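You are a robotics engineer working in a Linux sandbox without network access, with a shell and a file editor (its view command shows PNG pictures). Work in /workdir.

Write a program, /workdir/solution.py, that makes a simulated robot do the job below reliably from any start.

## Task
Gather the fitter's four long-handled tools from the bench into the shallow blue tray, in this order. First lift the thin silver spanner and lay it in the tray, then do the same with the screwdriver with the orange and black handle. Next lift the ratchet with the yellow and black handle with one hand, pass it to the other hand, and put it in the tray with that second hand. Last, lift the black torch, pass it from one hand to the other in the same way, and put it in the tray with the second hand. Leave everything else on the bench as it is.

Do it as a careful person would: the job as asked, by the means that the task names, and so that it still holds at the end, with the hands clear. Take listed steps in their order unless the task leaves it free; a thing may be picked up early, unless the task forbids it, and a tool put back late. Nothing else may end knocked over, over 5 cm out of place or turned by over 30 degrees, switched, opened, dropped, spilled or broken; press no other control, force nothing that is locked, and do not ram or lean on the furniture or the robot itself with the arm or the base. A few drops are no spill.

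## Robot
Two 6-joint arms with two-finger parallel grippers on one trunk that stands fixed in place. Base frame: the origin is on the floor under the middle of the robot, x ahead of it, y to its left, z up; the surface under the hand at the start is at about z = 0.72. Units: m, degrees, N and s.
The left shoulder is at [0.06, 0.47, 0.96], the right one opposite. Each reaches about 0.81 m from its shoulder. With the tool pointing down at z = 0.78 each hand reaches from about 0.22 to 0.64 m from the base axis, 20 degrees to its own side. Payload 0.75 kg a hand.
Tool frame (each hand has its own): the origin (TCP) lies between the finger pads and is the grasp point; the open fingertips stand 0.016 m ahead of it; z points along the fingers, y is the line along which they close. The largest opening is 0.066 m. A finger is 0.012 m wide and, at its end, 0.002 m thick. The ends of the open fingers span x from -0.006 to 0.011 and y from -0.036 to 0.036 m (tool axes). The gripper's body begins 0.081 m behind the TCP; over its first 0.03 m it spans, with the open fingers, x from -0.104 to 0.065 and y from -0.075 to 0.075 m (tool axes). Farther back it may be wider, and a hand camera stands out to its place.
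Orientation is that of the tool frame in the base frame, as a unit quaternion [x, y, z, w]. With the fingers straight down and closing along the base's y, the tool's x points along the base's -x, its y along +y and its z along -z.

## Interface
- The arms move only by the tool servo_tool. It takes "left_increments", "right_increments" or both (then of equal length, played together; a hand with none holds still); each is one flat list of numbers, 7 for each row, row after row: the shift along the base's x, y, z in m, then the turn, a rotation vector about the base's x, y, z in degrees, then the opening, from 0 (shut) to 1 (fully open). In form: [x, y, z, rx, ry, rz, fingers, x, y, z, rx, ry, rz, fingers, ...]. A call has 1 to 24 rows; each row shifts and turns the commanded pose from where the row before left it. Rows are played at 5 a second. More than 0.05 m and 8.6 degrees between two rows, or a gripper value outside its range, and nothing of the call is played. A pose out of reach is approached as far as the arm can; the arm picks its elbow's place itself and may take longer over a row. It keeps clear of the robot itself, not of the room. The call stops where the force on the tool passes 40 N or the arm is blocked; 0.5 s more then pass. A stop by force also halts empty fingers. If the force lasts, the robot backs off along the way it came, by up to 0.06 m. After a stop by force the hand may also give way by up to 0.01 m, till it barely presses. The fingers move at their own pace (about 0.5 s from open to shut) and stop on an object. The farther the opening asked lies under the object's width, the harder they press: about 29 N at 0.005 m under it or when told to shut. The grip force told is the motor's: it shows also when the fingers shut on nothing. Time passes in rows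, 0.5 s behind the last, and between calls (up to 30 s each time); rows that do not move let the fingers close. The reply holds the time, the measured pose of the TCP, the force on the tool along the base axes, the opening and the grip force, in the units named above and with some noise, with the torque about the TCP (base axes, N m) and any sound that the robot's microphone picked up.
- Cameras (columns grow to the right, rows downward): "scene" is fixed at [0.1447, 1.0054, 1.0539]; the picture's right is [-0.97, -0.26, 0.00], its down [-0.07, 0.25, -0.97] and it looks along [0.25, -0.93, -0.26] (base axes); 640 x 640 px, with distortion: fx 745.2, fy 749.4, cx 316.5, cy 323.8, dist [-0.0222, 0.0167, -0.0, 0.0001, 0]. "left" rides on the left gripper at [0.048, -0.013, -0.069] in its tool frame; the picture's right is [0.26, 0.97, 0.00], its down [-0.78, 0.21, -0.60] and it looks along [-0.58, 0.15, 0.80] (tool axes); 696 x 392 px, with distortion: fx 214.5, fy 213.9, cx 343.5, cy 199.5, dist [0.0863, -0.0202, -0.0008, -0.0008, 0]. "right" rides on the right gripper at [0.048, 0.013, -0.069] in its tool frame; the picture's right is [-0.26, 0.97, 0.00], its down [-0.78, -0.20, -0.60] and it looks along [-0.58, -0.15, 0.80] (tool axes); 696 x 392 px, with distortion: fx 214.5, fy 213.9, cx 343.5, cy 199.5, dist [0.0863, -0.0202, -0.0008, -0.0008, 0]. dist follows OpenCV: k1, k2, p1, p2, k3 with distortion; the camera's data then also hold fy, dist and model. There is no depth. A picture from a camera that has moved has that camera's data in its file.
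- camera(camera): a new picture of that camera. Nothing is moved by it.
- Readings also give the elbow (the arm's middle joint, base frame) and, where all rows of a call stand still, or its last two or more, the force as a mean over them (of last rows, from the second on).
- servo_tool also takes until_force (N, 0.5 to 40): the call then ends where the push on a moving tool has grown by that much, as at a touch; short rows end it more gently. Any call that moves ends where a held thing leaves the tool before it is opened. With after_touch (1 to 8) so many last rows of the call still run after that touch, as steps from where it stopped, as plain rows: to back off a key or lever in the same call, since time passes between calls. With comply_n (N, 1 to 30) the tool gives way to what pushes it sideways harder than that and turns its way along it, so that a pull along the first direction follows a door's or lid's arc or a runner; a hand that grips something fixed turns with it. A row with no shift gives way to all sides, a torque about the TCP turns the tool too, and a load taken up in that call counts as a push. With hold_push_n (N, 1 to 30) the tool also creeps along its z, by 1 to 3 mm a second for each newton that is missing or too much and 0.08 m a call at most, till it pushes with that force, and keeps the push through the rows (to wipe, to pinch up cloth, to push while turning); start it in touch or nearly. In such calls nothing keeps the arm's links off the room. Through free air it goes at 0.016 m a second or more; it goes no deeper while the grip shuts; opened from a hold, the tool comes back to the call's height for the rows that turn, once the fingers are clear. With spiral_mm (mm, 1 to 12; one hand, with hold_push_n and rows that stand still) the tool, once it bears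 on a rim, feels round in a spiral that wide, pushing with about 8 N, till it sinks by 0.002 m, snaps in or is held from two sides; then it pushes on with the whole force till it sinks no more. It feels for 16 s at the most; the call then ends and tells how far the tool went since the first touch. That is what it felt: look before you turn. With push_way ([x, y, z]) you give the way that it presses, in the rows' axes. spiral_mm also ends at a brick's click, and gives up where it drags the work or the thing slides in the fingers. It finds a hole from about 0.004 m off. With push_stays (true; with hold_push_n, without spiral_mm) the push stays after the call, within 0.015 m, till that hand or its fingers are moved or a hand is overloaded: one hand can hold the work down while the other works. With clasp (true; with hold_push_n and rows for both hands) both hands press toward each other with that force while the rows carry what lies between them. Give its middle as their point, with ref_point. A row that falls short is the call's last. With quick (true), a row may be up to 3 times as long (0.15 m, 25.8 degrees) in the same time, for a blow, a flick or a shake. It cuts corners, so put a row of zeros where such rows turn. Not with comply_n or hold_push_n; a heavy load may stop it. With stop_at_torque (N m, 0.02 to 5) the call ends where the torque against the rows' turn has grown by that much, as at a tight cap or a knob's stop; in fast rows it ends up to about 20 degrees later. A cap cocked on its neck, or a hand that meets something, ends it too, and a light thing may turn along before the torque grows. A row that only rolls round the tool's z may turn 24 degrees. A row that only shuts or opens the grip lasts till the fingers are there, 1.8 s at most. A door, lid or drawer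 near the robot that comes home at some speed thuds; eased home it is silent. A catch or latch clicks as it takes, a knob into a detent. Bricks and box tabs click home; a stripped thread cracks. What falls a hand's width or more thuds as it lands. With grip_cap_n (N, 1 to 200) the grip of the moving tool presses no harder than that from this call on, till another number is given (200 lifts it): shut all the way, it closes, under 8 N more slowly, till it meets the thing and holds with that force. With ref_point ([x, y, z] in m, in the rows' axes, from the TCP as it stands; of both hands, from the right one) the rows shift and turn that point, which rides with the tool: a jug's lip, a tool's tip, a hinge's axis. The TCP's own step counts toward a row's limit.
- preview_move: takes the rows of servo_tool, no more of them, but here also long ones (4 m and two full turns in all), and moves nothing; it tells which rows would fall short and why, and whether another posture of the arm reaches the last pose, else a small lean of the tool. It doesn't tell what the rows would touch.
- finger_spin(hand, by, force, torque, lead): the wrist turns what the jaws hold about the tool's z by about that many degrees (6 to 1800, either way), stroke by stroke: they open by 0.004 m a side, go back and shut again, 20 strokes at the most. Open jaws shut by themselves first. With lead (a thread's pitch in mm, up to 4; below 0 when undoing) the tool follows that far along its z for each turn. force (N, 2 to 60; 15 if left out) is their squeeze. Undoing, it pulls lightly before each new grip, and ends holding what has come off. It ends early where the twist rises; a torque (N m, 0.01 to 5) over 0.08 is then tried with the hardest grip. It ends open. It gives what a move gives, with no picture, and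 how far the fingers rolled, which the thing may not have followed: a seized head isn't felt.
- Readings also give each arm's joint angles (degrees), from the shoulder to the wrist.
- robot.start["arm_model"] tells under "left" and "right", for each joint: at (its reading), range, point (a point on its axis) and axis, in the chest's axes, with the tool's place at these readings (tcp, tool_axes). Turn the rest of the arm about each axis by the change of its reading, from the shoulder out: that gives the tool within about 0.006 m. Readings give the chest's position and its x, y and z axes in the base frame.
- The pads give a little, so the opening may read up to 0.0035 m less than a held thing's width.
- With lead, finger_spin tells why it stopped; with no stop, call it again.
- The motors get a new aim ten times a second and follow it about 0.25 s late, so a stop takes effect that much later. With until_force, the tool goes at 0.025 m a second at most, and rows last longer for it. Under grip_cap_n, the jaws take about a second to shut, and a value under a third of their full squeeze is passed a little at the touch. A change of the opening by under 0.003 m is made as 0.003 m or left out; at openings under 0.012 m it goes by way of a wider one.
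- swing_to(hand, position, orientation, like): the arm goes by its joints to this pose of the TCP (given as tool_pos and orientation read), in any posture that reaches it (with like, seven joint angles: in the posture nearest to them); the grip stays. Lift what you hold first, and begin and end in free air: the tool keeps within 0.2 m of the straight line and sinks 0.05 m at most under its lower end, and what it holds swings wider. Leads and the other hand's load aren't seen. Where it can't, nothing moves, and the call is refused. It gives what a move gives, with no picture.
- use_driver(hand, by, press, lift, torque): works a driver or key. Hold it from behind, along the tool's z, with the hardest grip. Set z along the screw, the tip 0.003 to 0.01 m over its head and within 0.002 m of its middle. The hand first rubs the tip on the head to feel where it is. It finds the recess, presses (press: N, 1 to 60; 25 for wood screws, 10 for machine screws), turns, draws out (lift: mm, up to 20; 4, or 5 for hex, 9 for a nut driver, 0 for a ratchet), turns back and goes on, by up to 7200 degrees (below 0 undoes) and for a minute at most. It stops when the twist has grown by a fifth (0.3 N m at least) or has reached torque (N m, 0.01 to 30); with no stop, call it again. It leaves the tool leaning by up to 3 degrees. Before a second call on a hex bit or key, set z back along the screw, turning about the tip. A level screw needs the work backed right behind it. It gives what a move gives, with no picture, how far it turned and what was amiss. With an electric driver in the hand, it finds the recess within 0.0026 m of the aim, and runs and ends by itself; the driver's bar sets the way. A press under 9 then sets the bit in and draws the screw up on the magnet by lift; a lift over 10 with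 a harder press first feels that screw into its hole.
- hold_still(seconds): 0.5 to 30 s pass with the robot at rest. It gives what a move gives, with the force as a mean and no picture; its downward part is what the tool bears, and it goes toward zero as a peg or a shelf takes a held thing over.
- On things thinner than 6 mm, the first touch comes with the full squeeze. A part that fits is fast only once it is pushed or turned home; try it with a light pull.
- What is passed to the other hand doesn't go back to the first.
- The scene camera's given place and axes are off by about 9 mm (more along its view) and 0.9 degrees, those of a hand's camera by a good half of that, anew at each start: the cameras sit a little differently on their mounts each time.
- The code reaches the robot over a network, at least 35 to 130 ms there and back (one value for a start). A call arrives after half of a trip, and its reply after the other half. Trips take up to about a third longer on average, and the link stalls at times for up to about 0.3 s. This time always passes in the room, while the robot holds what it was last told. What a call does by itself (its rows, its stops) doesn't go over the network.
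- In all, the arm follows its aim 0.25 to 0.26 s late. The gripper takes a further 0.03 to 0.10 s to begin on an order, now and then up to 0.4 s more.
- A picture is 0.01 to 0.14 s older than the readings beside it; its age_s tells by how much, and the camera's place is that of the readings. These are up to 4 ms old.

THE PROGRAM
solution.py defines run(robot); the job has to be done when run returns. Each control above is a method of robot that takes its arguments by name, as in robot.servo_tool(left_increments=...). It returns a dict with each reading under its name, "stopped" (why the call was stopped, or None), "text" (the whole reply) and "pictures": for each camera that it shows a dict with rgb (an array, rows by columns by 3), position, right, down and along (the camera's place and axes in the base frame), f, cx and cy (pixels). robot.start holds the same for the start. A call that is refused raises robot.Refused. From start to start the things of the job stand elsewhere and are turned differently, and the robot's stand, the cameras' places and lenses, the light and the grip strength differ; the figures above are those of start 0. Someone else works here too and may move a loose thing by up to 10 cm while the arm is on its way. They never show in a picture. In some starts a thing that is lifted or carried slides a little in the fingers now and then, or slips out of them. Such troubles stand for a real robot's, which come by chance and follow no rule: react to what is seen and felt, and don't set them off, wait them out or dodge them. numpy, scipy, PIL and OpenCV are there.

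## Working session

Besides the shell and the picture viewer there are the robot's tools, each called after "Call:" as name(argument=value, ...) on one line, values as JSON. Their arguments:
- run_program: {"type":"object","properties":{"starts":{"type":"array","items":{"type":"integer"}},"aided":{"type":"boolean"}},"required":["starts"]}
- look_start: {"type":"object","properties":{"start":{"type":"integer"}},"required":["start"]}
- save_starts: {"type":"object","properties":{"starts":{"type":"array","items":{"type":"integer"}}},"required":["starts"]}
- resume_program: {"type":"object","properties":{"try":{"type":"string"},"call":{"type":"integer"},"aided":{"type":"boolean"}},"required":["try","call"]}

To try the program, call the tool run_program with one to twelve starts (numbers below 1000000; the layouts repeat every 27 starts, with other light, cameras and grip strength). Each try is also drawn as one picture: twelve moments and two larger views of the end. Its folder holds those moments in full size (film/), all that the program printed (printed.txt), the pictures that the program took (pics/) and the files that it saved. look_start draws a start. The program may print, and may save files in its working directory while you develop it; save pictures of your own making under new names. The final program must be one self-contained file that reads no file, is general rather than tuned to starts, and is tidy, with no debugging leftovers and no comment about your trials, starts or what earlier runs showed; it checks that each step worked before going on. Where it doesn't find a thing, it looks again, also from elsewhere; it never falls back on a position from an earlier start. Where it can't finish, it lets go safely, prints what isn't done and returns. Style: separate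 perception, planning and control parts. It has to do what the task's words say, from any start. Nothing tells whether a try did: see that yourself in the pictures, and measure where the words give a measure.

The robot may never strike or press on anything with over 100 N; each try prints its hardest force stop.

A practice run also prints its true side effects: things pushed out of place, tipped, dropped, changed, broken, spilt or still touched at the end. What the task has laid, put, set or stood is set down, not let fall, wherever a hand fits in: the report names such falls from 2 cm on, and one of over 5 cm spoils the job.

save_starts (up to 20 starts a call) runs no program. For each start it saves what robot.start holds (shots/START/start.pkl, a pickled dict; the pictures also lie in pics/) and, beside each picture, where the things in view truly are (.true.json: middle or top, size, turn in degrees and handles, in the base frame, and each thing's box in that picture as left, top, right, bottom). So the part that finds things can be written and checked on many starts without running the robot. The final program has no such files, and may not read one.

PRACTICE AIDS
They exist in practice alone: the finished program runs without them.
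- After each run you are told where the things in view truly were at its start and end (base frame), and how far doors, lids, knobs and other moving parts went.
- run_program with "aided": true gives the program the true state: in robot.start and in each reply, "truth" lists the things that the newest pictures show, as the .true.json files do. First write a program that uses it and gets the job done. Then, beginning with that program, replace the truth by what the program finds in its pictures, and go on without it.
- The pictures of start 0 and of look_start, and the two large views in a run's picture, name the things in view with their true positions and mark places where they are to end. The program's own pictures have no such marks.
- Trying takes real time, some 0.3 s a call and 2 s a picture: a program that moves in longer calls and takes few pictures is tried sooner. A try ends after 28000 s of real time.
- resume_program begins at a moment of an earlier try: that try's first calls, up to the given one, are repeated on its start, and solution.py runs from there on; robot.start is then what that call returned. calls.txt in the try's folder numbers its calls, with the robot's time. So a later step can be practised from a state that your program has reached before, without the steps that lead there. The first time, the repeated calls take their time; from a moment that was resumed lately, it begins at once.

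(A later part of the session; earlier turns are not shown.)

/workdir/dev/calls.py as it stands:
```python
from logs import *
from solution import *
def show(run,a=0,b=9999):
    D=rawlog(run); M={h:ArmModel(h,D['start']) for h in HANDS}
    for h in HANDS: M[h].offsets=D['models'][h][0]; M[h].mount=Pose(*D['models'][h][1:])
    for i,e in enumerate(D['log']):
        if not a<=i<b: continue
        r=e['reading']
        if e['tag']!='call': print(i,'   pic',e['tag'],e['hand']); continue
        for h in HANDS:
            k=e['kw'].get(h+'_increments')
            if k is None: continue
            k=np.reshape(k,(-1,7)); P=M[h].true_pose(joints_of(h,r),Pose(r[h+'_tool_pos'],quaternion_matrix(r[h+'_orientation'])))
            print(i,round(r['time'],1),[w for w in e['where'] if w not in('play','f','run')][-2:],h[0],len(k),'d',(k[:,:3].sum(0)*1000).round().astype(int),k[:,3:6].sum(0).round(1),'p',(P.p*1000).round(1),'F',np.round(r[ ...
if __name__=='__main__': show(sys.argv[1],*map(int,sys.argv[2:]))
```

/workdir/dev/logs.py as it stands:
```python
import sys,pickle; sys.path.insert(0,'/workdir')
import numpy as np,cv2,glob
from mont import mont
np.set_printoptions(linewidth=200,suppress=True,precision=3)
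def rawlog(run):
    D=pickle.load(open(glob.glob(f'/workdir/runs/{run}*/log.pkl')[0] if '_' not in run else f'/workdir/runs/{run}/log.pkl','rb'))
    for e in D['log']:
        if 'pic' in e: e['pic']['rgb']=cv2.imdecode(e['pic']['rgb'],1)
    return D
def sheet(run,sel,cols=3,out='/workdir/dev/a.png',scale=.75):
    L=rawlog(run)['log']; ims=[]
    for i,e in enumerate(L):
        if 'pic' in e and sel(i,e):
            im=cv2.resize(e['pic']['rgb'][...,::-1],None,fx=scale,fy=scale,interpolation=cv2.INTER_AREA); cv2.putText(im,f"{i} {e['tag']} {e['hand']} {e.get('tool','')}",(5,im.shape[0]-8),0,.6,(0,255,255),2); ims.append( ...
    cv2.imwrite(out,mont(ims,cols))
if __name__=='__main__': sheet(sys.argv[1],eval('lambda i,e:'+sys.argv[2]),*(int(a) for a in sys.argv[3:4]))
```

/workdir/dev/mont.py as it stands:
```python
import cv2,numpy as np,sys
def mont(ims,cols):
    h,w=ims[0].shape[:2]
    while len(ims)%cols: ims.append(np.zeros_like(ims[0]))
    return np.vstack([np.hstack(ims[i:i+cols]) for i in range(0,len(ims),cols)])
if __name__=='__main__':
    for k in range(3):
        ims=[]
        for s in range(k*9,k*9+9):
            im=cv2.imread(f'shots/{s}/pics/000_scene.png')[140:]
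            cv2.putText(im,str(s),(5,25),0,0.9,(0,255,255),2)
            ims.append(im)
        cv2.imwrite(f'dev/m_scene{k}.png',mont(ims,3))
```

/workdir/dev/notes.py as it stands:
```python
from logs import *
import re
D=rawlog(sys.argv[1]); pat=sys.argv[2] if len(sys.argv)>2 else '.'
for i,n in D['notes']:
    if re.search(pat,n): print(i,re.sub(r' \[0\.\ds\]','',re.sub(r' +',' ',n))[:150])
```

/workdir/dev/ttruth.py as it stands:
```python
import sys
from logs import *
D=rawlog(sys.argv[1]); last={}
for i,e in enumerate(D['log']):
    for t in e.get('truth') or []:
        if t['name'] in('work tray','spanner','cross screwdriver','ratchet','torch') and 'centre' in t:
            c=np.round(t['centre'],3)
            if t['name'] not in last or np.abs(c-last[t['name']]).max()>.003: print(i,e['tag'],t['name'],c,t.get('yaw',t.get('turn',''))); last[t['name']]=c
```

Call:
run_program(starts=[3,4,7,8,14,19], aided=true)

```text
start 3: the program ran to its end; ended at 453 s after 220 calls; force stops 2, the hardest at 40 N; side effects: none; picture: runs/038_start3/film.png
truly, at the start (base frame, m): spanner middle [0.254, -0.433, 0.724], turned 89.0 degrees; work tray top [0.347, -0.151, 0.722], turned 3.0 degrees; cross screwdriver middle [0.419, 0.339, 0.735], turned 98.0 degrees; ratchet middle [0.34, 0.033, 0.736], turned -51.0 degrees; work tray middle [0.347, -0.151, 0.731], turned 3.0 degrees; torch middle [0.262, 0.436, 0.742], turned -62.0 degrees; cleaner spray bottle trigger middle [0.463, -0.283, 0.9], turned to -0.0 degrees (shut 0.0, open 20.0); cleaner spray bottle middle [0.479, -0.31, 0.832], turned -60.0 degrees; metal sleeve middle [0.519, 0.22, 0.755], turned -90.0 degrees; red-taped reject bush middle [0.58, -0.01, 0.756], turned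 -90.0 degrees; way oil bottle middle [0.489, -0.48, 0.811], turned -90.0 degrees; grooved bush middle [0.6, 0.11, 0.756], turned -90.0 degrees; rubber stamp middle [0.489, 0.34, 0.759], turned -80.0 degrees; gauge plunger middle [0.775, -0.25, 0.901], slid to -0.0 (shut 0.0, open 0.014); parts scale tare button middle [0.704, -0.065, 0.739], slid to -0.0 (shut 0.0, open 0.002)
truly, at the end (base frame, m): spanner middle [0.366, -0.123, 0.728], turned -176.0 degrees; work tray top [0.35, -0.156, 0.722], turned 4.0 degrees; cross screwdriver middle [0.344, -0.153, 0.732], turned -175.0 degrees; ratchet middle [0.334, -0.099, 0.736], turned -176.0 degrees; work tray middle [0.35, -0.156, 0.731], turned 4.0 degrees; torch middle [0.333, -0.196, 0.739], turned -174.0 degrees; cleaner spray bottle trigger middle [0.463, -0.283, 0.9], turned to -0.0 degrees (shut 0.0, open 20.0); oil bottle cap middle [0.489, -0.48, 0.897], turned -90.0 degrees; cleaner spray bottle middle [0.479, -0.31, 0.832], turned -60.0 degrees; way oil bottle middle [0.489, -0.48, 0.811], turned -90.0 degrees; rubber stamp middle [0.489, 0.34, 0.759], turned -80.0 degrees; metal sleeve middle [0.519, 0.22, 0.755], turned -90.0 degrees
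truly, parts that move: cleaner spray bottle trigger turns from 0 (shut) to 20 (open) degrees: -0 at the start, -0 to -0 on the way, -0 at the end; gauge plunger slides from 0 (shut) to 14 (open) mm: -0 at the start, -0 to -0 on the way, -0 at the end; parts scale tare button slides from 0 (shut) to 2 (open) mm: -0 at the start, -0 to -0 on the way, -0 at the end; press ram slides from 0 (shut) to 19 (open) mm: 0 at the start, 0 to 0 on the way, 0 at the end; press lever turns from 0 (shut) to 58 (open) degrees: -0 at the start, -0 to -0 on the way, -0 at the end
fault ('ratchet', -60, 0.05, 0.04)
mid the arm fell short
The ratchet: injected drop.
All four lie in the tray.

start 4: the program ran to its end; ended at 459 s after 220 calls; force stops 1, the hardest at 40 N; side effects: none; picture: runs/038_start4/film.png
truly, at the start (base frame, m): spanner middle [0.38, -0.471, 0.724], turned 148.0 degrees; work tray top [0.365, -0.263, 0.722], turned 13.0 degrees; cross screwdriver middle [0.327, 0.187, 0.735], turned 92.0 degrees; ratchet middle [0.348, -0.037, 0.736], turned 34.0 degrees; work tray middle [0.365, -0.263, 0.731], turned 13.0 degrees; torch middle [0.355, 0.398, 0.742], turned -144.0 degrees; cleaner spray bottle trigger middle [0.554, -0.385, 0.9], turned to -0.0 degrees (shut 0.0, open 20.0); cleaner spray bottle middle [0.57, -0.412, 0.832], turned -60.0 degrees; oil bottle cap middle [0.58, -0.581, 0.897], turned -90.0 degrees; way oil bottle middle [0.58, -0.581, 0.811], turned -90.0 degrees; metal sleeve middle [0.61, 0.119, 0.755], turned -90.0 degrees; red-taped reject bush middle [0.63, -0.06, 0.756], turned -90.0 degrees; grooved bush middle [0.65, 0.06, 0.756], turned -90.0 degrees; press ram middle [0.8, -0.5, 0.896], slid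 to 0.0 (shut 0.0, open 0.019); rubber stamp middle [0.58, 0.239, 0.759], turned -80.0 degrees; gauge plunger middle [0.825, -0.3, 0.901], slid to -0.0 (shut 0.0, open 0.014)
truly, at the end (base frame, m): spanner middle [0.381, -0.231, 0.728], turned -165.0 degrees; work tray top [0.367, -0.263, 0.722], turned 13.0 degrees; cross screwdriver middle [0.362, -0.262, 0.732], turned -166.0 degrees; ratchet middle [0.34, -0.209, 0.742], turned -169.0 degrees; work tray middle [0.367, -0.263, 0.731], turned 13.0 degrees; torch middle [0.344, -0.303, 0.739], turned -168.0 degrees; cleaner spray bottle trigger middle [0.554, -0.385, 0.9], turned to -0.0 degrees (shut 0.0, open 20.0); cleaner spray bottle middle [0.57, -0.412, 0.832], turned -60.0 degrees; oil bottle cap middle [0.58, -0.581, 0.897], turned -90.0 degrees; way oil bottle middle [0.58, -0.581, 0.811], turned -90.0 degrees; rubber stamp middle [0.58, 0.239, 0.759], turned -80.0 degrees; right bench drawer middle [0.395, -0.257, 0.594], slid to 0.0 (shut 0.0, open 0.34)
truly, parts that move: cleaner spray bottle trigger turns from 0 (shut) to 20 (open) degrees: -0 at the start, -0 to -0 on the way, -0 at the end; press ram slides from 0 (shut) to 19 (open) mm: 0 at the start, 0 to 0 on the way, 0 at the end; gauge plunger slides from 0 (shut) to 14 (open) mm: -0 at the start, -0 to -0 on the way, -0 at the end; press lever turns from 0 (shut) to 58 (open) degrees: -0 at the start, -0 to -0 on the way, -0 at the end; right bench drawer slides from 0 (shut) to 340 (open) mm: 0 at the start, 0 to 0 on the way, 0 at the end; left bench drawer slides from 0 (shut) to 340 (open) mm: 0 at the start, 0 to 0 on the way, 0 at the end; parts scale tare button slides from 0 (shut) to 2 (open) mm: -0 at the start, -0 to -0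 on the way, -0 at the end
fault ('ratchet', -35, -0.06, 0.06)
mid the arm fell short
The ratchet: injected drop.
All four lie in the tray.

start 7: the program ran to its end; ended at 459 s after 263 calls; force stops 0; side effects: torch was dropped, not set down; torch was let fall 10 cm into its place; picture: runs/038_start7/film.png
truly, at the start (base frame, m): spanner middle [0.291, -0.347, 0.724], turned -168.0 degrees; work tray top [0.301, -0.062, 0.722], turned -14.0 degrees; cross screwdriver middle [0.38, 0.356, 0.735], turned 0.0 degrees; ratchet middle [0.429, 0.195, 0.736], turned 10.0 degrees; work tray middle [0.301, -0.062, 0.731], turned -14.0 degrees; torch middle [0.39, 0.615, 0.742], turned 52.0 degrees; rubber stamp middle [0.53, 0.446, 0.759], turned -80.0 degrees; metal sleeve middle [0.56, 0.326, 0.755], turned -90.0 degrees; cleaner spray bottle trigger middle [0.504, -0.178, 0.9], turned to -0.0 degrees (shut 0.0, open 20.0); marker pen middle [0.655, 0.5, 0.729], turned -96.0 degrees; cleaner spray bottle middle [0.52, -0.205, 0.832], turned -60.0 degrees; red-taped reject bush middle [0.58, -0.06, 0.756], turned -90.0 degrees; grooved bush middle [0.6, 0.06, 0.756], turned -90.0 degrees
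truly, at the end (base frame, m): spanner middle [0.302, -0.098, 0.728], turned 159.0 degrees; work tray top [0.294, -0.075, 0.722], turned -19.0 degrees; cross screwdriver middle [0.285, -0.06, 0.739], turned -24.0 degrees; ratchet middle [0.284, -0.115, 0.736], turned 160.0 degrees; work tray middle [0.294, -0.075, 0.731], turned -19.0 degrees; torch middle [0.332, -0.033, 0.74], turned -21.0 degrees; oil bottle cap middle [0.53, -0.374, 0.897], turned -90.0 degrees; way oil bottle middle [0.53, -0.374, 0.811], turned -90.0 degrees; cleaner spray bottle trigger middle [0.504, -0.178, 0.9], turned to -0.0 degrees (shut 0.0, open 20.0); rubber stamp middle [0.53, 0.446, 0.759], turned -80.0 degrees; cleaner spray bottle middle [0.52, -0.205, 0.832], turned -60.0 degrees; metal sleeve middle [0.56, 0.326, 0.755], turned -90.0 degrees; left bench drawer middle [0.345, 0.337, 0.594], slid to 0.0 (shut 0.0, open 0.34)
truly, parts that move: cleaner spray bottle trigger turns from 0 (shut) to 20 (open) degrees: -0 at the start, -0 to -0 on the way, -0 at the end; gauge plunger slides from 0 (shut) to 14 (open) mm: -0 at the start, -0 to -0 on the way, -0 at the end; parts scale tare button slides from 0 (shut) to 2 (open) mm: -0 at the start, -0 to -0 on the way, -0 at the end; press lever turns from 0 (shut) to 58 (open) degrees: -0 at the start, -0 to -0 on the way, -0 at the end; press ram slides from 0 (shut) to 19 (open) mm: 0 at the start, 0 to 0 on the way, 0 at the end; right bench drawer slides from 0 (shut) to 340 (open) mm: 0 at the start, 0 to 0 on the way, 0 at the end; left bench drawer slides from 0 (shut) to 340 (open) mm: 0 at the start, 0 to 0 on the way, 0 at the end
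fault ('torch', -30, 0, 0)
The torch: injected drop.
The torch: the fingers didn't get hold of it.
The torch: the fingers didn't get hold of it.
The torch: the fingers didn't get hold of it.
Stopped: the torch wasn't found.
Not seen in the tray: torch.

start 8: the program ran to its end; ended at 459 s after 237 calls; force stops 0; side effects: torch was dropped, not set down; torch was let fall 9 cm into its place; picture: runs/038_start8/film.png
truly, at the start (base frame, m): spanner middle [0.384, -0.458, 0.724], turned 58.0 degrees; work tray top [0.339, -0.111, 0.722], turned -1.0 degrees; cross screwdriver middle [0.338, 0.184, 0.735], turned -102.0 degrees; ratchet middle [0.484, 0.146, 0.736], turned 54.0 degrees; work tray middle [0.339, -0.111, 0.731], turned -1.0 degrees; torch middle [0.411, 0.447, 0.742], turned 175.0 degrees; cleaner spray bottle trigger middle [0.554, -0.275, 0.9], turned to -0.0 degrees (shut 0.0, open 20.0); metal sleeve middle [0.61, 0.229, 0.755], turned -90.0 degrees; grooved bush middle [0.65, 0.16, 0.756], turned -90.0 degrees; rubber stamp middle [0.58, 0.349, 0.759], turned -80.0 degrees; red-taped reject bush middle [0.63, 0.04, 0.756], turned -90.0 degrees; cleaner spray bottle middle [0.57, -0.302, 0.832], turned -60.0 degrees
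truly, at the end (base frame, m): spanner middle [0.362, -0.079, 0.728], turned 2.0 degrees; work tray top [0.34, -0.108, 0.722], turned -1.0 degrees; cross screwdriver middle [0.333, -0.107, 0.732], turned -180.0 degrees; ratchet middle [0.328, -0.053, 0.736], turned 178.0 degrees; work tray middle [0.34, -0.108, 0.731], turned -1.0 degrees; torch middle [0.316, -0.157, 0.743], turned 176.0 degrees; cleaner spray bottle trigger middle [0.554, -0.275, 0.9], turned to -0.0 degrees (shut 0.0, open 20.0); oil bottle cap middle [0.58, -0.471, 0.897], turned -90.0 degrees; cleaner spray bottle middle [0.57, -0.302, 0.832], turned -60.0 degrees; way oil bottle middle [0.58, -0.471, 0.811], turned -90.0 degrees; rubber stamp middle [0.58, 0.349, 0.759], turned -80.0 degrees
truly, parts that move: cleaner spray bottle trigger turns from 0 (shut) to 20 (open) degrees: -0 at the start, -0 to -0 on the way, -0 at the end; gauge plunger slides from 0 (shut) to 14 (open) mm: -0 at the start, -0 to -0 on the way, -0 at the end; press lever turns from 0 (shut) to 58 (open) degrees: -0 at the start, -0 to -0 on the way, -0 at the end; press ram slides from 0 (shut) to 19 (open) mm: 0 at the start, 0 to 0 on the way, 0 at the end; right bench drawer slides from 0 (shut) to 340 (open) mm: 0 at the start, 0 to 0 on the way, 0 at the end; parts scale tare button slides from 0 (shut) to 2 (open) mm: -0 at the start, -0 to -0 on the way, -0 at the end; left bench drawer slides from 0 (shut) to 340 (open) mm: 0 at the start, 0 to 0 on the way, 0 at the end
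The spanner: stopped in row 5 (right hand): the held thing left the tool.
fault ('torch', 90, 0.05, 0.0)
The torch: injected drop.
All four lie in the tray.

start 14: the program ran to its end; ended at 468 s after 254 calls; force stops 0; side effects: none; picture: runs/038_start14/film.png
truly, at the start (base frame, m): spanner middle [0.418, -0.45, 0.724], turned 85.0 degrees; work tray top [0.314, -0.166, 0.722], turned 111.0 degrees; cross screwdriver middle [0.456, 0.376, 0.735], turned 111.0 degrees; ratchet middle [0.397, 0.177, 0.736], turned -171.0 degrees; work tray middle [0.314, -0.166, 0.731], turned 111.0 degrees; torch middle [0.33, 0.458, 0.742], turned 76.0 degrees; cleaner spray bottle trigger middle [0.52, -0.283, 0.9], turned to -0.0 degrees (shut 0.0, open 20.0); cleaner spray bottle middle [0.536, -0.31, 0.832], turned -60.0 degrees; metal sleeve middle [0.576, 0.22, 0.755], turned -90.0 degrees; red-taped reject bush middle [0.63, -0.01, 0.756], turned -90.0 degrees; rubber stamp middle [0.546, 0.34, 0.759], turned -80.0 degrees; oil bottle cap middle [0.546, -0.48, 0.897], turned -90.0 degrees; grooved bush middle [0.65, 0.11, 0.756], turned -90.0 degrees
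truly, at the end (base frame, m): spanner middle [0.29, -0.164, 0.736], turned 127.0 degrees; work tray top [0.333, -0.182, 0.722], turned 127.0 degrees; cross screwdriver middle [0.456, 0.376, 0.735], turned 111.0 degrees; ratchet middle [0.397, 0.177, 0.736], turned -171.0 degrees; work tray middle [0.333, -0.182, 0.731], turned 127.0 degrees; torch middle [0.33, 0.458, 0.742], turned 76.0 degrees; cleaner spray bottle trigger middle [0.523, -0.281, 0.9], turned to -0.0 degrees (shut 0.0, open 20.0); oil bottle cap middle [0.562, -0.49, 0.897], turned -97.0 degrees; cleaner spray bottle middle [0.535, -0.309, 0.832], turned -65.0 degrees; way oil bottle middle [0.562, -0.49, 0.811], turned -97.0 degrees; rubber stamp middle [0.546, 0.34, 0.759], turned -80.0 degrees; left bench drawer middle [0.395, 0.387, 0.594], slid to 0.0 (shut 0.0, open 0.34); metal sleeve middle [0.576, 0.22, 0.755], turned -90.0 degrees
truly, parts that move: cleaner spray bottle trigger turns from 0 (shut) to 20 (open) degrees: -0 at the start, -0 to -0 on the way, -0 at the end; gauge plunger slides from 0 (shut) to 14 (open) mm: -0 at the start, -0 to -0 on the way, -0 at the end; press ram slides from 0 (shut) to 19 (open) mm: 0 at the start, 0 to 0 on the way, 0 at the end; press lever turns from 0 (shut) to 58 (open) degrees: -0 at the start, -0 to -0 on the way, -0 at the end; right bench drawer slides from 0 (shut) to 340 (open) mm: 0 at the start, 0 to 0 on the way, 0 at the end; parts scale tare button slides from 0 (shut) to 2 (open) mm: -0 at the start, -0 to -0 on the way, -0 at the end; left bench drawer slides from 0 (shut) to 340 (open) mm: 0 at the start, 0 to 0 on the way, 0 at the end
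The spanner: it has been moved.
fault ('spanner', 60, 0, 0.07)
The spanner: injected drop.
The spanner: it slipped out.
The spanner: the fingers didn't get hold of it.
The spanner: the fingers didn't get hold of it.
The spanner: it isn't where it was expected.
The spanner: it isn't where it was expected.
Stopped: the spanner wasn't found.
Not seen in the tray: spanner, screwdriver, ratchet, torch.

start 19: the program ran to its end; ended at 443 s after 237 calls; force stops 0; side effects: screwdriver was dropped, not set down; cross screwdriver was let fall 10 cm into its place; picture: runs/038_start19/film.png
truly, at the start (base frame, m): spanner middle [0.43, -0.332, 0.724], turned -179.0 degrees; work tray top [0.411, -0.144, 0.722], turned -107.0 degrees; cross screwdriver middle [0.47, 0.233, 0.735], turned 21.0 degrees; ratchet middle [0.489, 0.108, 0.736], turned -161.0 degrees; work tray middle [0.411, -0.144, 0.731], turned -107.0 degrees; torch middle [0.373, 0.354, 0.742], turned 161.0 degrees; cleaner spray bottle trigger middle [0.641, -0.333, 0.9], turned to -0.0 degrees (shut 0.0, open 20.0); metal sleeve middle [0.697, 0.17, 0.755], turned -90.0 degrees
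truly, at the end (base frame, m): spanner middle [0.405, -0.115, 0.728], turned -105.0 degrees; work tray top [0.417, -0.138, 0.722], turned -107.0 degrees; cross screwdriver middle [0.424, -0.147, 0.737], turned -103.0 degrees; ratchet middle [0.367, -0.129, 0.736], turned 73.0 degrees; work tray middle [0.417, -0.138, 0.731], turned -107.0 degrees; torch middle [0.448, -0.184, 0.739], turned -107.0 degrees; cleaner spray bottle trigger middle [0.641, -0.333, 0.9], turned to -0.0 degrees (shut 0.0, open 20.0); oil bottle cap middle [0.667, -0.53, 0.897], turned -90.0 degrees; cleaner spray bottle middle [0.657, -0.36, 0.832], turned -60.0 degrees
truly, parts that move: cleaner spray bottle trigger turns from 0 (shut) to 20 (open) degrees: -0 at the start, -0 to -0 on the way, -0 at the end; press lever turns from 0 (shut) to 58 (open) degrees: -0 at the start, -0 to -0 on the way, -0 at the end; left bench drawer slides from 0 (shut) to 340 (open) mm: 0 at the start, 0 to 0 on the way, 0 at the end; right bench drawer slides from 0 (shut) to 340 (open) mm: 0 at the start, 0 to 0 on the way, 0 at the end; gauge plunger slides from 0 (shut) to 14 (open) mm: -0 at the start, -0 to -0 on the way, -0 at the end; parts scale tare button slides from 0 (shut) to 2 (open) mm: -0 at the start, -0 to -0 on the way, -0 at the end
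fault ('screwdriver', 90, 0.03, 0)
The screwdriver: it has been moved.
The screwdriver: injected drop.
The ratchet: something was in the way.
The ratchet: stopped in row 5 (left hand): the held thing left the tool.
All four lie in the tray.
```

```bash
cd /workdir/dev && python3 notes.py ../runs/038_start14 | sed -n '/injected/,$p' | cut -c1-130 | grep -v "plan_laying\|left>left"; python3 ttruth.py ../runs/038_start14 | tail -n +6; echo; python3 notes.py ../runs/038_start7 | sed -n '/injected/,$p' | cut -c1-130 | grep -v "plan_laying\|right>left\|fit_tray\|screwdriver\|ratchet"; python3 ttruth.py ../runs/038_start7 | grep torch
```

```text
69 >>>> The spanner: injected drop.
71 set_opening right 0.014 -> 0.0139
73 plan_grasp spanner right>right cost 1.7 open 0.038 tilt 12
76 fit_tray ('[-0. 0. 0.] -0.1', 1)
76 search_tool spanner 1 0.57/0.86 at [ 0.371 -0.109 0.724] -21
78 fit_tray ('[0. 0. 0.] -0.1', 1)
78 search_tool spanner 1 0.52/0.85 at [ 0.369 -0.109 0.724] 159
78 plan_grasp spanner right>right cost 0.0 open 0.038 tilt 11
80 still_there spanner True 0.45/0.67 at [ 0.37 -0.11 0.744] 158
82 close_in right short -0.7 off [-1. 1. 1.]
84 still_there spanner True 0.39/0.65 at [ 0.369 -0.11 0.744] 158
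85 set_opening right 0.000 -> 0.0122
91 fit_tray ('[-20. -12. 0.] 16.4', 1)
95 fit_tray ('[-2. 3. 0.] -0.1', 1)
100 close_in right short 2.4 off [ 0. 3. -2.]
100 >>>> The spanner: it slipped out.
101 set_opening left 0.014 -> 0.0139
103 set_opening right 0.015 -> 0.0155
105 plan_grasp spanner right>right cost 0.0 open 0.038 tilt 0
108 fit_tray ('[-0. -3. 0.] 0.1', 1)
108 search_tool spanner 1 0.31/1.00 at [ 0.292 -0.168 0.724] 126
110 fit_tray ('[-0. -1. 0.] 0.0', 1)
110 search_tool spanner 1 0.32/1.00 at [ 0.297 -0.161 0.724] 124
112 fit_tray ('[ 0. -0. 0.] 0.2', 1)
112 search_tool spanner 1 0.37/0.77 at [ 0.294 -0.156 0.724] 125
112 plan_grasp spanner right>right cost 0.3 open 0.038 tilt 6
114 still_there spanner True 0.27/0.68 at [ 0.29 -0.161 0.736] 127
116 close_in right short 0.5 off [ 1. 1. -0.]
118 still_there spanner True 0.29/0.63 at [ 0.289 -0.159 0.736] 128
119 set_opening right 0.000 -> 0.0036
119 >>>> The spanner: the fingers didn't get hold of it.
121 set_opening right 0.018 -> 0.0175
123 plan_grasp spanner right>right cost 0.0 open 0.038 tilt 6
125 fit_tray ('[-1. 1. 0.] -0.2', 1)
125 search_tool spanner 1 0.30/0.87 at [ 0.288 -0.16 0.736] 127
127 fit_tray ('[ 1. -1. 0.] 0.1', 1)
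127 search_tool spanner 1 0.36/0.83 at [ 0.288 -0.159 0.736] 129
127 plan_grasp spanner right>right cost 0.2 open 0.038 tilt 6
129 still_there spanner True 0.26/0.68 at [ 0.289 -0.16 0.736] 128
131 close_in right short 1.0 off [ 0. 0. -1.]
133 still_there spanner True 0.30/0.64 at [ 0.289 -0.159 0.736] 129
134 set_opening right 0.000 -> 0.0036
134 >>>> The spanner: the fingers didn't get hold of it.
136 set_opening right 0.018 -> 0.0178
157 fit_tray ('[0. 1. 0.] -0.1', 12)
157 search_tool screwdriver 12 0.63/0.99 at [0.452 0.369 0.732] 111 [3.0s]
157 search_tool ratchet 12 0.62/0.89 at [0.393 0.177 0.732] -172 [3.2s]
157 search_tool torch 12 0.51/1.00 at [0.328 0.45 0.739] 77 [2.1s]
157 search_tool spanner 12 0.30/1.00 at [0.698 0.299 0.724] -86 [2.7s]
169 fit_tray ('[ 0. -0. 0.] 0.0', 20) [1.0s]
169 search_tool screwdriver 20 0.64/1.00 at [0.453 0.372 0.732] 111 [3.0s]
169 search_tool ratchet 20 0.62/1.00 at [0.393 0.18 0.732] -171 [3.1s]
169 search_tool torch 20 0.51/1.00 at [0.328 0.45 0.739] 77 [2.0s]
169 search_tool spanner 20 0.40/0.73 at [0.436 0.36 0.724] 104 [2.7s]
169 plan_grasp spanner right>right cost 29384.7 open 0.023 tilt 24
172 search_tool spanner 1 0.22/0.77 at [0.44 0.361 0.724] 102
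174 search_tool spanner 1 0.33/0.62 at [0.441 0.365 0.724] -82
176 search_tool spanner 1 0.29/0.72 at [0.437 0.37 0.724] 105
176 >>>> The spanner: it isn't where it was expected.
197 fit_tray ('[-0. 0. 0.] -0.0', 12)
197 search_tool screwdriver 12 0.63/0.99 at [0.452 0.369 0.732] 112 [2.8s]
197 search_tool ratchet 12 0.64/0.89 at [0.393 0.177 0.732] -172 [3.0s]
197 search_tool torch 12 0.50/1.00 at [0.328 0.45 0.739] 77 [2.2s]
197 search_tool spanner 12 0.32/1.00 at [0.702 0.25 0.724] 97 [2.8s]
209 fit_tray ('[-0. -0. 0.] 0.0', 20) [1.2s]
209 search_tool screwdriver 20 0.64/1.00 at [0.453 0.372 0.732] 111 [3.4s]
209 search_tool ratchet 20 0.63/1.00 at [0.393 0.179 0.732] -171 [3.1s]
209 search_tool torch 20 0.50/1.00 at [0.328 0.449 0.739] 78 [2.1s]
209 search_tool spanner 20 0.32/1.00 at [0.7 0.291 0.724] -87 [3.0s]
209 plan_grasp spanner right>right cost 51567.6 open 0.038 tilt 24
213 search_tool spanner 1 0.28/1.00 at [0.704 0.294 0.724] -87
215 search_tool spanner 1 0.30/1.00 at [0.705 0.291 0.724] -87
217 search_tool spanner 1 0.33/0.86 at [0.705 0.291 0.724] -86
217 >>>> The spanner: it isn't where it was expected.
238 fit_tray ('[0. 0. 0.] -0.0', 12)
238 search_tool screwdriver 12 0.64/1.00 at [0.452 0.369 0.732] 111 [2.8s]
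238 search_tool ratchet 12 0.64/0.89 at [0.393 0.178 0.732] -171 [2.6s]
238 search_tool torch 12 0.42/1.00 at [0.327 0.451 0.739] 76 [1.9s]
238 search_tool spanner 12 0.32/1.00 at [0.702 0.292 0.724] -90 [2.6s]
250 fit_tray ('[ 0. -0. 0.] -0.0', 20) [1.0s]
250 search_tool screwdriver 20 0.64/1.00 at [0.453 0.372 0.732] 111 [3.1s]
250 search_tool ratchet 20 0.62/1.00 at [0.393 0.179 0.732] -171 [2.5s]
250 search_tool torch 20 0.55/1.00 at [0.323 0.454 0.739] 77 [1.7s]
250 search_tool spanner 20 0.28/0.79 at [0.41 0.159 0.724] -175 [2.5s]
250 >>>> Stopped: the spanner wasn't found.
254 >>>> Not seen in the tray: spanner, screwdriver, ratchet, torch.
48 confirm spanner [ 0.486 -0.444  0.724] 89.0
75 inspect spanner [ 0.392 -0.121  0.741] -20.0
90 watch_tray spanner [ 0.278 -0.133  0.768] 109.0
90 watch_tray work tray [ 0.335 -0.182  0.731] 127.0
94 watch_tray spanner [ 0.288 -0.156  0.77 ] 126.0
107 inspect spanner [ 0.291 -0.164  0.736] 126.0

155 >>>> The torch: injected drop.
156 set_opening left 0.014 -> 0.0139
159 plan_grasp torch left>right cost 0.9 open 0.054 tilt 17
161 search_tool torch 1 0.69/0.69 at [ 0.353 -0.014 0.739] -19
163 search_tool torch 1 0.72/0.79 at [ 0.352 -0.013 0.739] -18
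165 search_tool torch 1 0.70/0.79 at [ 0.351 -0.013 0.741] -18
165 plan_grasp torch left>right cost 0.7 open 0.054 tilt 9
168 still_there torch True 0.63/0.62 at [ 0.35 -0.012 0.741] -17
172 close_in left short -2.9 off [2. 1. 3.]
173 still_there torch True 0.69/0.58 at [ 0.352 -0.014 0.741] -19
174 set_opening left 0.000 -> 0.0374
174 >>>> The torch: the fingers didn't get hold of it.
175 set_opening left 0.051 -> 0.0513
178 plan_grasp torch left>right cost 0.7 open 0.054 tilt 9
180 search_tool torch 1 0.74/0.92 at [ 0.351 -0.018 0.74 ] -19
180 plan_grasp torch left>right cost 2.4 open 0.054 tilt 9
183 still_there torch True 0.66/0.70 at [ 0.35 -0.016 0.741] -19
187 close_in left short 2.9 off [-1. -2. -3.]
188 still_there torch True 0.66/0.59 at [ 0.351 -0.016 0.741] -18
189 set_opening left 0.000 -> 0.0388
189 >>>> The torch: the fingers didn't get hold of it.
190 set_opening left 0.053 -> 0.0527
211 search_tool torch 12 0.63/0.43 at [ 0.344 -0.026 0.739] -18 [2.0s]
211 plan_grasp torch left>right cost 0.4 open 0.054 tilt 9
214 search_tool torch 1 0.67/0.64 at [ 0.35 -0.023 0.739] -19
216 search_tool torch 1 0.65/0.65 at [ 0.348 -0.024 0.739] -19
218 search_tool torch 1 0.65/0.64 at [ 0.347 -0.023 0.741] -19
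218 plan_grasp torch left>right cost 0.2 open 0.054 tilt 9
220 still_there torch True 0.66/0.50 at [ 0.348 -0.022 0.741] -19
223 close_in left short -1.2 off [-0. -1. 1.]
224 still_there torch True 0.65/0.45 at [ 0.346 -0.021 0.741] -19
225 set_opening left 0.000 -> 0.0381
225 >>>> The torch: the fingers didn't get hold of it.
226 set_opening left 0.052 -> 0.052
247 search_tool torch 12 0.24/0.58 at [ 0.419 -0.053 0.739] -16 [1.9s]
259 search_tool torch 20 0.23/0.59 at [ 0.418 -0.054 0.739] -17 [2.1s]
259 >>>> Stopped: the torch wasn't found.
263 >>>> Not seen in the tray: torch.
1 survey torch [0.39  0.615 0.742] 52.0
160 inspect torch [ 0.336 -0.018  0.739] -19.0
179 inspect torch [ 0.335 -0.022  0.74 ] -19.0
194 survey torch [ 0.333 -0.028  0.739] -20.0
230 survey torch [ 0.332 -0.033  0.74 ] -21.0
```

```bash
cd /workdir/dev && cat > tbump.py <<'E'
import sys,os
from logs import *
for run in sys.argv[1:]:
    if not os.path.exists(run+'/log.pkl'): continue
    D=rawlog(run); last={}; out=[]
    for i,e in enumerate(D['log']):
        for t in e.get('truth') or []:
            if t['name'] not in('work tray','spanner','cross screwdriver','ratchet','torch') and 'centre' in t and 'cap' not in t['name'] and 'trigger' not in t['name']:
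                c=np.array(t['centre']); n=t['name']
                if n in last and np.abs(c-last[n][0]).max()>.0015: out.append(f"{last[n][1]}-{i}:{e['tag'][:7]}/{(e.get('tool') or '')[:3]} {n} {np.linalg.norm(c-last[n][0])*1000:.0f}")
                last[n]=(c,i)
    n=int(run.split('start')[1])
    if out: print(run[8:],'L',n%27,out)
E
python3 tbump.py ../runs/01[6-9]_* ../runs/02[0-4]_* ../runs/03*; python3 notes.py ../runs/038_start14 | sed -n '/==== spanner/,/injected/p' | cut -c1-130; python3 calls.py ../runs/038_start14 44 70 | cut -c1-200
```

```text
031_start13 L 13 ['105-114:watch_t/scr metal sleeve 2']
038_start14 L 14 ['55-57:confirm/spa way oil bottle 12', '57-63:confirm/spa way oil bottle 11']
45 ==== spanner
45 plan_laying spanner right cost 4.7 at [21. 21. 6.] tilt 24
45 plan_grasp spanner right>right cost 2.0 open 0.038 tilt 24
45 plan_laying spanner left cost 44609.7 at [21. 15. 6.] tilt 24
45 plan_grasp spanner left>left cost 44593.0 open 0.038 tilt 24
47 search_tool spanner 1 0.51/1.00 at [ 0.418 -0.447 0.724] 85
47 plan_laying spanner right cost 4.6 at [21. 21. 6.] tilt 24
47 plan_grasp spanner right>right cost 1.9 open 0.038 tilt 24
49 still_there spanner False -0.05/0.81 at [ 0.417 -0.449 0.724] 84
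49 >>>> The spanner: it has been moved.
50 >>>> fault ('spanner', 60, 0, 0.07)
52 plan_laying spanner right cost 4.5 at [21. 21. 6.] tilt 24
52 plan_grasp spanner right>right cost 1.8 open 0.038 tilt 24
52 plan_laying spanner left cost 44739.9 at [21. 15. 6.] tilt 24
52 plan_grasp spanner left>left cost 44723.1 open 0.038 tilt 24
54 search_tool spanner 1 0.54/0.91 at [ 0.486 -0.447 0.724] -91
56 search_tool spanner 1 0.56/1.00 at [ 0.485 -0.446 0.724] -91
56 plan_laying spanner right cost 47.2 at [21. 21. 6.] tilt 12
56 plan_grasp spanner right>right cost 44.5 open 0.038 tilt 12
58 still_there spanner True 0.46/0.83 at [ 0.491 -0.446 0.724] -90
62 close_in right short -2.2 off [-0. 2. 2.]
64 still_there spanner True 0.45/0.81 at [ 0.488 -0.445 0.724] -92
65 set_opening right 0.000 -> 0.0125
68 set_opening right 0.025 -> 0.0244
69 set_opening right 0.000 -> 0.0
69 >>>> The spanner: injected drop.
44 76.5 ['travel', 'follow'] r 11 d [-138 -205  -24] [-27.6 -20.  -12.9] p [ 267.3 -399.6 1000.1] F [11  6  6] o 0.0657 q [ 19 -25 127  -2  78   3] 
45 97.5 ['travel', 'follow'] r 14 d [ 143 -138 -161] [-1.2  2.3 69. ] p [ 407.2 -539.   839.5] F [-12   3   3] o 0.0657 q [-11  14 118  -1  48 -96] 
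46    pic inspect right
47 102.0 ['travel', 'follow'] r 11 d [ 16 127 -52] [-23.5   1.    2.4] p [ 421.5 -418.6  787.4] F [-14  -6   3] o 0.038 q [ 20  28 111 -29  54 -47] 
48    pic confirm right
49 103.3 ['rise', 'follow'] l 2 d [0 0 0] [0. 0. 0.] p [265.9 399.4 998.2] F [2 0 1] o 0.0657 q [-18 -26 126  -2  80  -3] 
50 105.1 ['withdraw', 'follow'] r 6 d [ 5 25 67] [ 0.5 -1.9 -0.2] p [ 425.1 -395.2  841.3] F [-2 -2 -9] o 0.038 q [ 23  22 107 -26  63 -49] 
51 106.0 ['rise', 'follow'] r 2 d [0 0 1] [-0. -0. -0.] p [ 425.6 -394.8  842.6] F [-2 -3 -9] o 0.038 q [ 23  22 107 -26  63 -49] 
52 110.4 ['travel', 'follow'] r 11 d [ -22 -152  -17] [22.1  1.2 -1.4] p [ 407.2 -539.5  838.7] F [-12   3   3] o 0.0657 q [-11  14 118  -2  48 -95] 
53    pic inspect right
54 113.6 ['travel', 'follow'] r 7 d [29 35 -2] [  1.3 -25.5   5.2] p [ 438.9 -509.1  827.3] F [14 -2 -6] o 0.0657 q [  -8   10  131   16   14 -114] 
55    pic inspect right
56 118.4 ['travel', 'follow'] r 12 d [ 50  75 -45] [-14.   24.   -1.2] p [ 484.8 -433.9  789.1] F [-16  -3   3] o 0.0376 q [ 11  31 101 -17  50 -69] 
57    pic confirm right
58 120.0 ['close_in', 'follow'] r 3 d [  1 -11 -36] [-0.1  0.5 -0.2] p [ 485.2 -442.9  754.7] F [-14   1   6] o 0.038 q [ 10  36 100 -18  47 -69] 
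59 121.3 ['close_in', 'close_in'] r 3 d [ -4  -4 -17] [-0.   0.1  0.1] p [ 488.2 -446.1  740.7] F [4 2 5] o 0.038 q [  9  38 100 -19  44 -68] 
60 122.1 ['close_in', 'close_in'] r 1 d [-4  0 -2] [-0.2  0.5  0.1] p [ 484.9 -448.1  737.7] F [5 1 5] o 0.038 q [  9  38 101 -20  44 -67] 
61 123.2 ['close_in', 'close_in'] r 2 d [5 2 8] [ 0.7 -1.  -0.1] p [ 483.1 -446.9  737.1] F [ 7  2 -2] o 0.038 q [  9  38 101 -19  44 -68] 
62 125.0 ['take', 'touch_down'] r 6 d [0 0 0] [0. 0. 0.] p [ 484.7 -447.1  736.9] F [2 3 7] o 0.0383 q [  9  38 101 -19  43 -68] 
63    pic confirm right
64 127.0 ['shut_on', 'set_opening'] r 3 d [0 0 0] [0. 0. 0.] p [ 484.3 -447.2  736.9] F [-3  2  7] o 0.0125 q [  9  38 101 -19  43 -68] 
65 129.2 ['rise', 'follow'] r 8 d [  4  -1 116] [-0.1 -1.8 -0.4] p [ 484.1 -448.6  835.9] F [-4  1 -9] o 0.0125 q [  9  26 100 -16  57 -73] 
66 133.4 ['travel', 'follow'] r 17 d [-115  313   -6] [ 10.6   4.6 -97. ] p [ 375.9 -138.2  847. ] F [-14 -13   0] o 0.0125 q [43 34 83  8 71 47] 
67 134.6 ['_r', 'set_opening'] r 3 d [0 0 0] [0. 0. 0.] p [ 375.9 -137.3  847.3] F [-13 -13   0] o 0.0244 q [43 34 83  8 71 47] 
68 136.0 ['_r', 'set_opening'] r 3 d [0 0 0] [0. 0. 0.] p [ 376.1 -137.3  847.4] F [-6 -6  2] o 0.0 q [43 34 83  8 71 47] 
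69 136.9 ['rise', 'follow'] l 2 d [0 0 0] [0. 0. 0.] p [266.  399.4 998.3] F [ 0 -1  0] o 0.0657 q [-18 -26 126  -2  80  -2] 
```

```bash
cd /workdir && sed -n 1,292p src/50_planning.py
```

```text
# ======================================================================================
# Planning
# ======================================================================================

EASY_STRETCH = 0.575
LONGEST_REACH = 0.705
HOPELESS = 40.0


def free_pose(x, y, z, hand, yaw=0.0, roll=0.0, pitch=0.0):
    """A hand pose given as for the left hand; the right hand's is its mirror image."""
    side = SIDE[hand]
    return Pose([x, side * y, z],
                rot_x(-side * roll) @ rot_z(side * yaw) @ rot_y(pitch) @ DOWNWARD)


def parking(hand):
    return free_pose(0.27, 0.40, 1.0, hand, yaw=-15 * DEG)


def hand_clearance(points, opening):
    """About how far points (in the hand's frame) are from the fingers and from the rest."""
    mirrored = np.c_[points[:, 0], np.abs(points[:, 1]), points[:, 2]]
    normals, offsets = finger_planes(opening, 1, margin=0.0)
    beyond = np.maximum(HAND_BOXES[:, 0] - points[:, None], points[:, None] - HAND_BOXES[:, 1])
    boxes = np.linalg.norm(np.maximum(beyond, 0), axis=-1) + np.minimum(beyond.max(-1), 0)
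    return np.minimum((mirrored @ normals.T - offsets).max(1), boxes.min(1))


def lowest_fingertip(pose, opening):
    corners = lattice([-0.003, 0.008], np.array([-1, 1]) * (opening / 2 + 0.002), [FINGERTIP])
    return pose.apply(corners)[..., 2].min()


def excess(value, limit, scale):
    """A cost that grows with the square of how far values are over their limit."""
    return (np.maximum(np.subtract(value, limit), 0) / scale)**2


def posture_cost(hand, pose):
    """Grows as the arm nears its full stretch or the ends of its joints, and steeply there."""
    joints = inverse(hand, pose)
    beyond = np.maximum(JOINT_RANGE[:, 0] - joints, joints - JOINT_RANGE[:, 1]) / DEG
    length = stretch(hand, pose)
    return ((excess(beyond, -14, 3) + excess(beyond, -1, 0.4)).sum() + 0.05 * joints[3]**2
            + excess(length, EASY_STRETCH, 0.015) + excess(length, 0.596, 0.0015))


@dataclass
class Load:
    """A tool in a hand."""
    hand: str
    tool: Tool
    in_hand: Pose


@dataclass
class Stance:
    """A pose of a hand and what speaks against it; at a tool, also the tool's place and grip."""
    cost: float
    pose: Pose = None
    place: Pose = None
    grip: Pose = None
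    opening: float = 0.0


def by_cost(stances):
    return sorted(stances, key=lambda stance: stance.cost)


def cheapest(stances):
    return min(stances, key=lambda stance: stance.cost, default=Stance(np.inf))


def charged(stance, cost):
    return replace(stance, cost=stance.cost + cost)


class Surroundings:
    """What a hand and its load keep clear of, as balls: rows of x, y, z and radius.

    Snags are poses that a hand has failed to get to; it prefers other ones.
    """

    def __init__(self, *groups, snags=()):
        self.balls, self.snags = np.concatenate([TRUNK, *groups]), snags

    def cost(self, hand, pose, opening, load=None):
        """How bad it is for the hand to be at this pose."""
        near = self.balls[np.linalg.norm(self.balls[:, :3] - pose.p, axis=1) < 0.36]
        overlaps = [BENCH + 0.02 - pose.apply(HAND_CORNERS)[:, 2].min()]
        if len(near):
            points = pose.local(near[:, :3])
            overlaps.append((near[:, 3] - hand_clearance(points, opening)).max())
            if load:
                along = load.in_hand.local(points)
                along[:, 0] = np.maximum(np.abs(along[:, 0]) - load.tool.half_length, 0)
                overlaps.append((near[:, 3] + 0.02 - np.linalg.norm(along, axis=1)).max())
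        snagged = sum(np.less(pose.gap(snag), (0.07, 6 * DEG)).all() for snag in self.snags)
        return posture_cost(hand, pose) + excess(overlaps, 0, 0.005).sum() + 5 * snagged


# ---- Ways through free air ----------------------------------------------------------------

def way(hand, corners, turns):
    """Poses along straight legs, the hand turning as its joints would take it.

    turns gives, for each corner, how much of the whole turn is done by then.
    """
    first, last = inverse(hand, corners[0]), inverse(hand, corners[-1])
    longest = max(EASY_STRETCH, stretch(hand, corners[0]), stretch(hand, corners[-1]))
    poses = []
    for start, end, before, after in zip(corners, corners[1:], turns, turns[1:]):
        sweep_angle = np.linalg.norm(last - first) * (after - before)
        count = int(max(np.linalg.norm(end.p - start.p) / 0.04, sweep_angle / (10 * DEG))) + 1
        for t in np.arange(1, count + 1) / count:
            joints = first + (last - first) * (before + t * (after - before))
            pose = Pose(start.p + t * (end.p - start.p), forward(hand, joints).R)
            too_far = max(stretch(hand, pose) - longest, 0)
            poses.append(pose.shifted(-unit(arm_line(hand, pose)) * too_far))
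    return poses[:-1] + [corners[-1]]


def plan_route(hand, start, goal, surroundings, opening, load=None):
    """The straight way if it is clear, else the best way round or over."""
    def cost(poses):
        return max(surroundings.cost(hand, pose, opening, load) for pose in poses)

    best = way(hand, [start, goal], [0, 1])
    best_cost, enough = cost(best), cost([start, goal]) + 1
    middle = (start.p + goal.p) / 2
    detours = [[middle + [dx, dy, dz]] for dz in (0, 0.06) for dx, dy in
               ((-0.05, 0), (0.05, 0), (-0.1, 0), (-0.05, 0.1), (-0.05, -0.1))]
    detours += [[np.r_[start.p[:2], z], np.r_[goal.p[:2], z]] for z in (0.93, 1.02)]
    for points in detours:
        for turns in ([0.5], [0], [1]) if len(points) == 1 else ([0, 1],):
            if best_cost <= enough:
                return best
            poses = way(hand, [start, *map(Pose, points), goal], [0, *turns, 1])
            if cost(poses) < best_cost - 0.5:
                best, best_cost = poses, cost(poses)
    return best


# ---- Views ----------------------------------------------------------------------------------

SURVEY_PLACES = ((0.42, 0.16, -15), (0.42, 0.32, -15), (0.42, 0.48, -15), (0.34, 0.6, -15),
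                 (0.27, 0.46, -15), (0.27, 0.2, -15))
SECOND_SURVEY_PLACES = ((0.33, 0.16, 25), (0.4, 0.4, 25), (0.38, 0.62, 10), (0.24, 0.34, -50))
SURVEY_HEIGHT = BENCH + 0.33
TRAY_POSTURES = ((-50, 0), (50, 15), (170, 30), (0, 65), (-20, 35))
SPARE_TRAY_POSTURES = ((-90, 10), (10, 10), (120, 20))
LOOKOUT_POSTURES = ((-45, 20), (-20, 35), (-80, 30))


def hidden_by(balls, eye, points):
    """For each point, whether one of the balls covers it as seen from the eye."""
    offsets = balls[:, :3] - eye
    along = offsets @ unit(points - eye).T
    return ((along > 0) & ((offsets**2).sum(1)[:, None] - along**2 < balls[:, 3:]**2)).any(0)


def plan_tray_views(model, tray, surroundings, postures, blocking=NO_BALLS, nearest=-0.1):
    """For each posture (yaw and roll), a pose from which a shut hand sees the tray well.

    The hand looks past the blocking balls, stays at least nearest to its own side of the
    middle, and stays high if it is far out.  Each pose comes with its shortcomings.
    """
    hand, lens = model.hand, model.lens
    outline = round_tray(tray, 0.0, 0.0, 0.0)[::3, :3]
    normals, offsets = finger_planes(0.0, 1, margin=0.003)

    def rated(pose):
        camera = pose @ model.mount
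        pixels = lens.project(camera.local(outline))
        seen = ((pixels > 15) & (pixels < np.array(lens.size) - 15)).all(1)
        sight = model.mount.p + np.multiply.outer(np.arange(0.03, 0.11, 0.01),
                                                  unit(pose.local(outline) - model.mount.p))
        sight[..., 1] = np.abs(sight[..., 1])
        seen &= ((sight @ normals.T - offsets).max(-1) > 0).all(0)
        seen &= ~hidden_by(blocking, camera.p, outline)
        return Stance(1.5 * (1 - seen.mean()) + np.linalg.norm(camera.p - tray.p), pose)

    places = [place for place in itertools.product(
        np.arange(0.26, 0.47, 0.05), np.arange(nearest, nearest + 0.41, 0.05), (0.89, 0.95, 1.01))
        if place[0] < 0.38 or place[2] > 1]
    stances = []
    for yaw, roll in postures:
        options = by_cost(rated(free_pose(*place, hand, yaw * DEG, roll * DEG, pitch * DEG))
                          for place in places for pitch in (0, 25))
        stances += itertools.islice(
            (option for option in options if surroundings.cost(hand, option.pose, 0.0) < 0.6), 1)
    return stances


def untwisted_yaw(hand, point):
    """The yaw of a hand that hangs over this point with its wrist unturned."""
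    x, y, _ = SHOULDER[hand] - point
    return np.arctan2(y, x)


def lined_up(yaw, place):
    """The yaw nearest to this one that runs along a lying tool."""
    return yaw + (place.yaw - yaw + np.pi / 2) % np.pi - np.pi / 2


def plan_close_view(hand, place, yaw, surroundings):
    """A pose of about this yaw from which an open hand sees all of a lying tool."""
    upright = rot_z(yaw + np.pi) @ DOWNWARD
    outward = unit((place.p - SHOULDER[hand]) * [1, 1, 0])
    options = []
    for lean, height, behind in itertools.product((0, 12, 24, 36), (0.115, 0.15, 0.19, 0.24),
                                                  (0.06, 0.09)):
        axes = rotation(np.cross(outward, UP) * lean * DEG) @ upright
        pose = Pose(place.p + axes @ [behind, 0, -height], axes)
        options.append(Stance(surroundings.cost(hand, pose, FULL_OPENING) + (lean / 20)**2
                              + 20 * height + 5 * behind, pose))
    return cheapest(options).pose


# ---- Grips and stances ----------------------------------------------------------------------

GRIP_DEPTH = 0.014
PITCHES = np.array([0, -12, 12, -24, 24]) * DEG
ROLLS = np.array([0, -8, 8, -16, 16, -24, 24, -32, 32, -38, 38, -44, 44]) * DEG


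def grip_at(x, flipped, pitch):
    """The tool's pose in a hand that holds it at x."""
    axes = rot_y(pitch) @ rot_z(np.pi * flipped) @ DOWNWARD
    return Pose([x, 0, 0] - axes[:, 2] * (FINGERTIP - GRIP_DEPTH), axes).inv()


def grips_at(x):
    return [(grip_at(x, flipped, pitch), (pitch / (18 * DEG))**2)
            for pitch in PITCHES for flipped in (False, True)]


def grip_place(in_hand):
    """Where along the tool the fingers hold it."""
    return in_hand.inv().p[0]


def centred(in_hand):
    """A tool's pose in the hand once the fingers have shut and lined it up between them."""
    along = unit(in_hand.R[:, 0] * [1, 0, 1])
    across = np.array([0, np.sign(in_hand.R[1, 1]), 0])
    return Pose(in_hand.p * [1, 0, 1], np.c_[along, across, np.cross(along, across)])


def swung(in_hand, swing):
    """The grip after a swing, as far as a hand at the bench can pitch to make up for it."""
    pitch = np.clip(-np.arcsin(in_hand.R[2, 0]) - swing, -30 * DEG, 30 * DEG)
    return grip_at(grip_place(in_hand), in_hand.R[0, 0] > 0, pitch)


def holding(pose, in_hand, roll):
    return pose @ Pose(R=rot_x(roll)) @ in_hand.inv()


def best_stance(hand, tool, place, grip, play, surroundings, picking):
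    """The best lean about a lying tool's axis, with the fingertips above what it lies on."""
    x = grip_place(grip)
    opening = min(2 * tool.half_width(x) + play, FULL_OPENING)
    floor = place.apply([x, 0, 0])[2] - tool.height - tool.slope * x + (0 if tool.flat else 0.002)
    best = Stance(np.inf)
    for roll in ROLLS[:1] if picking and tool.flat else ROLLS:
        cost = (roll / (20 * DEG))**2
        if cost > best.cost:
            break
        pose = holding(place, grip, roll)
        sunk = max(floor - lowest_fingertip(pose, opening), 0)
        if picking:
            pose = pose.shifted(pose.R[:, 2] * sunk / -abs(pose.R[2, 2]))
            cost += 0 if tool.flat else (sunk / 0.005)**2 + HOPELESS * (sunk > 0.011)
        else:
            pose = pose.shifted(UP * sunk)
            cost += 0 if tool.flat else (sunk / 0.01)**2
        cost += surroundings.cost(hand, pose, opening)
        if cost < best.cost:
            best = Stance(cost, pose, place, grip, opening)
    return best


def plan_grasps(hand, tool, place, x, surroundings):
    """For each grip at x, the best stance to lift the tool by; narrow where room is short."""
    return [cheapest(charged(best_stance(hand, tool, place, grip, play, surroundings, True),
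                             cost + narrowness)
                     for play, narrowness in ((0.026, 0), (0.018, 0.7), (0.011, 2.5)))
            for grip, cost in grips_at(x)]
```

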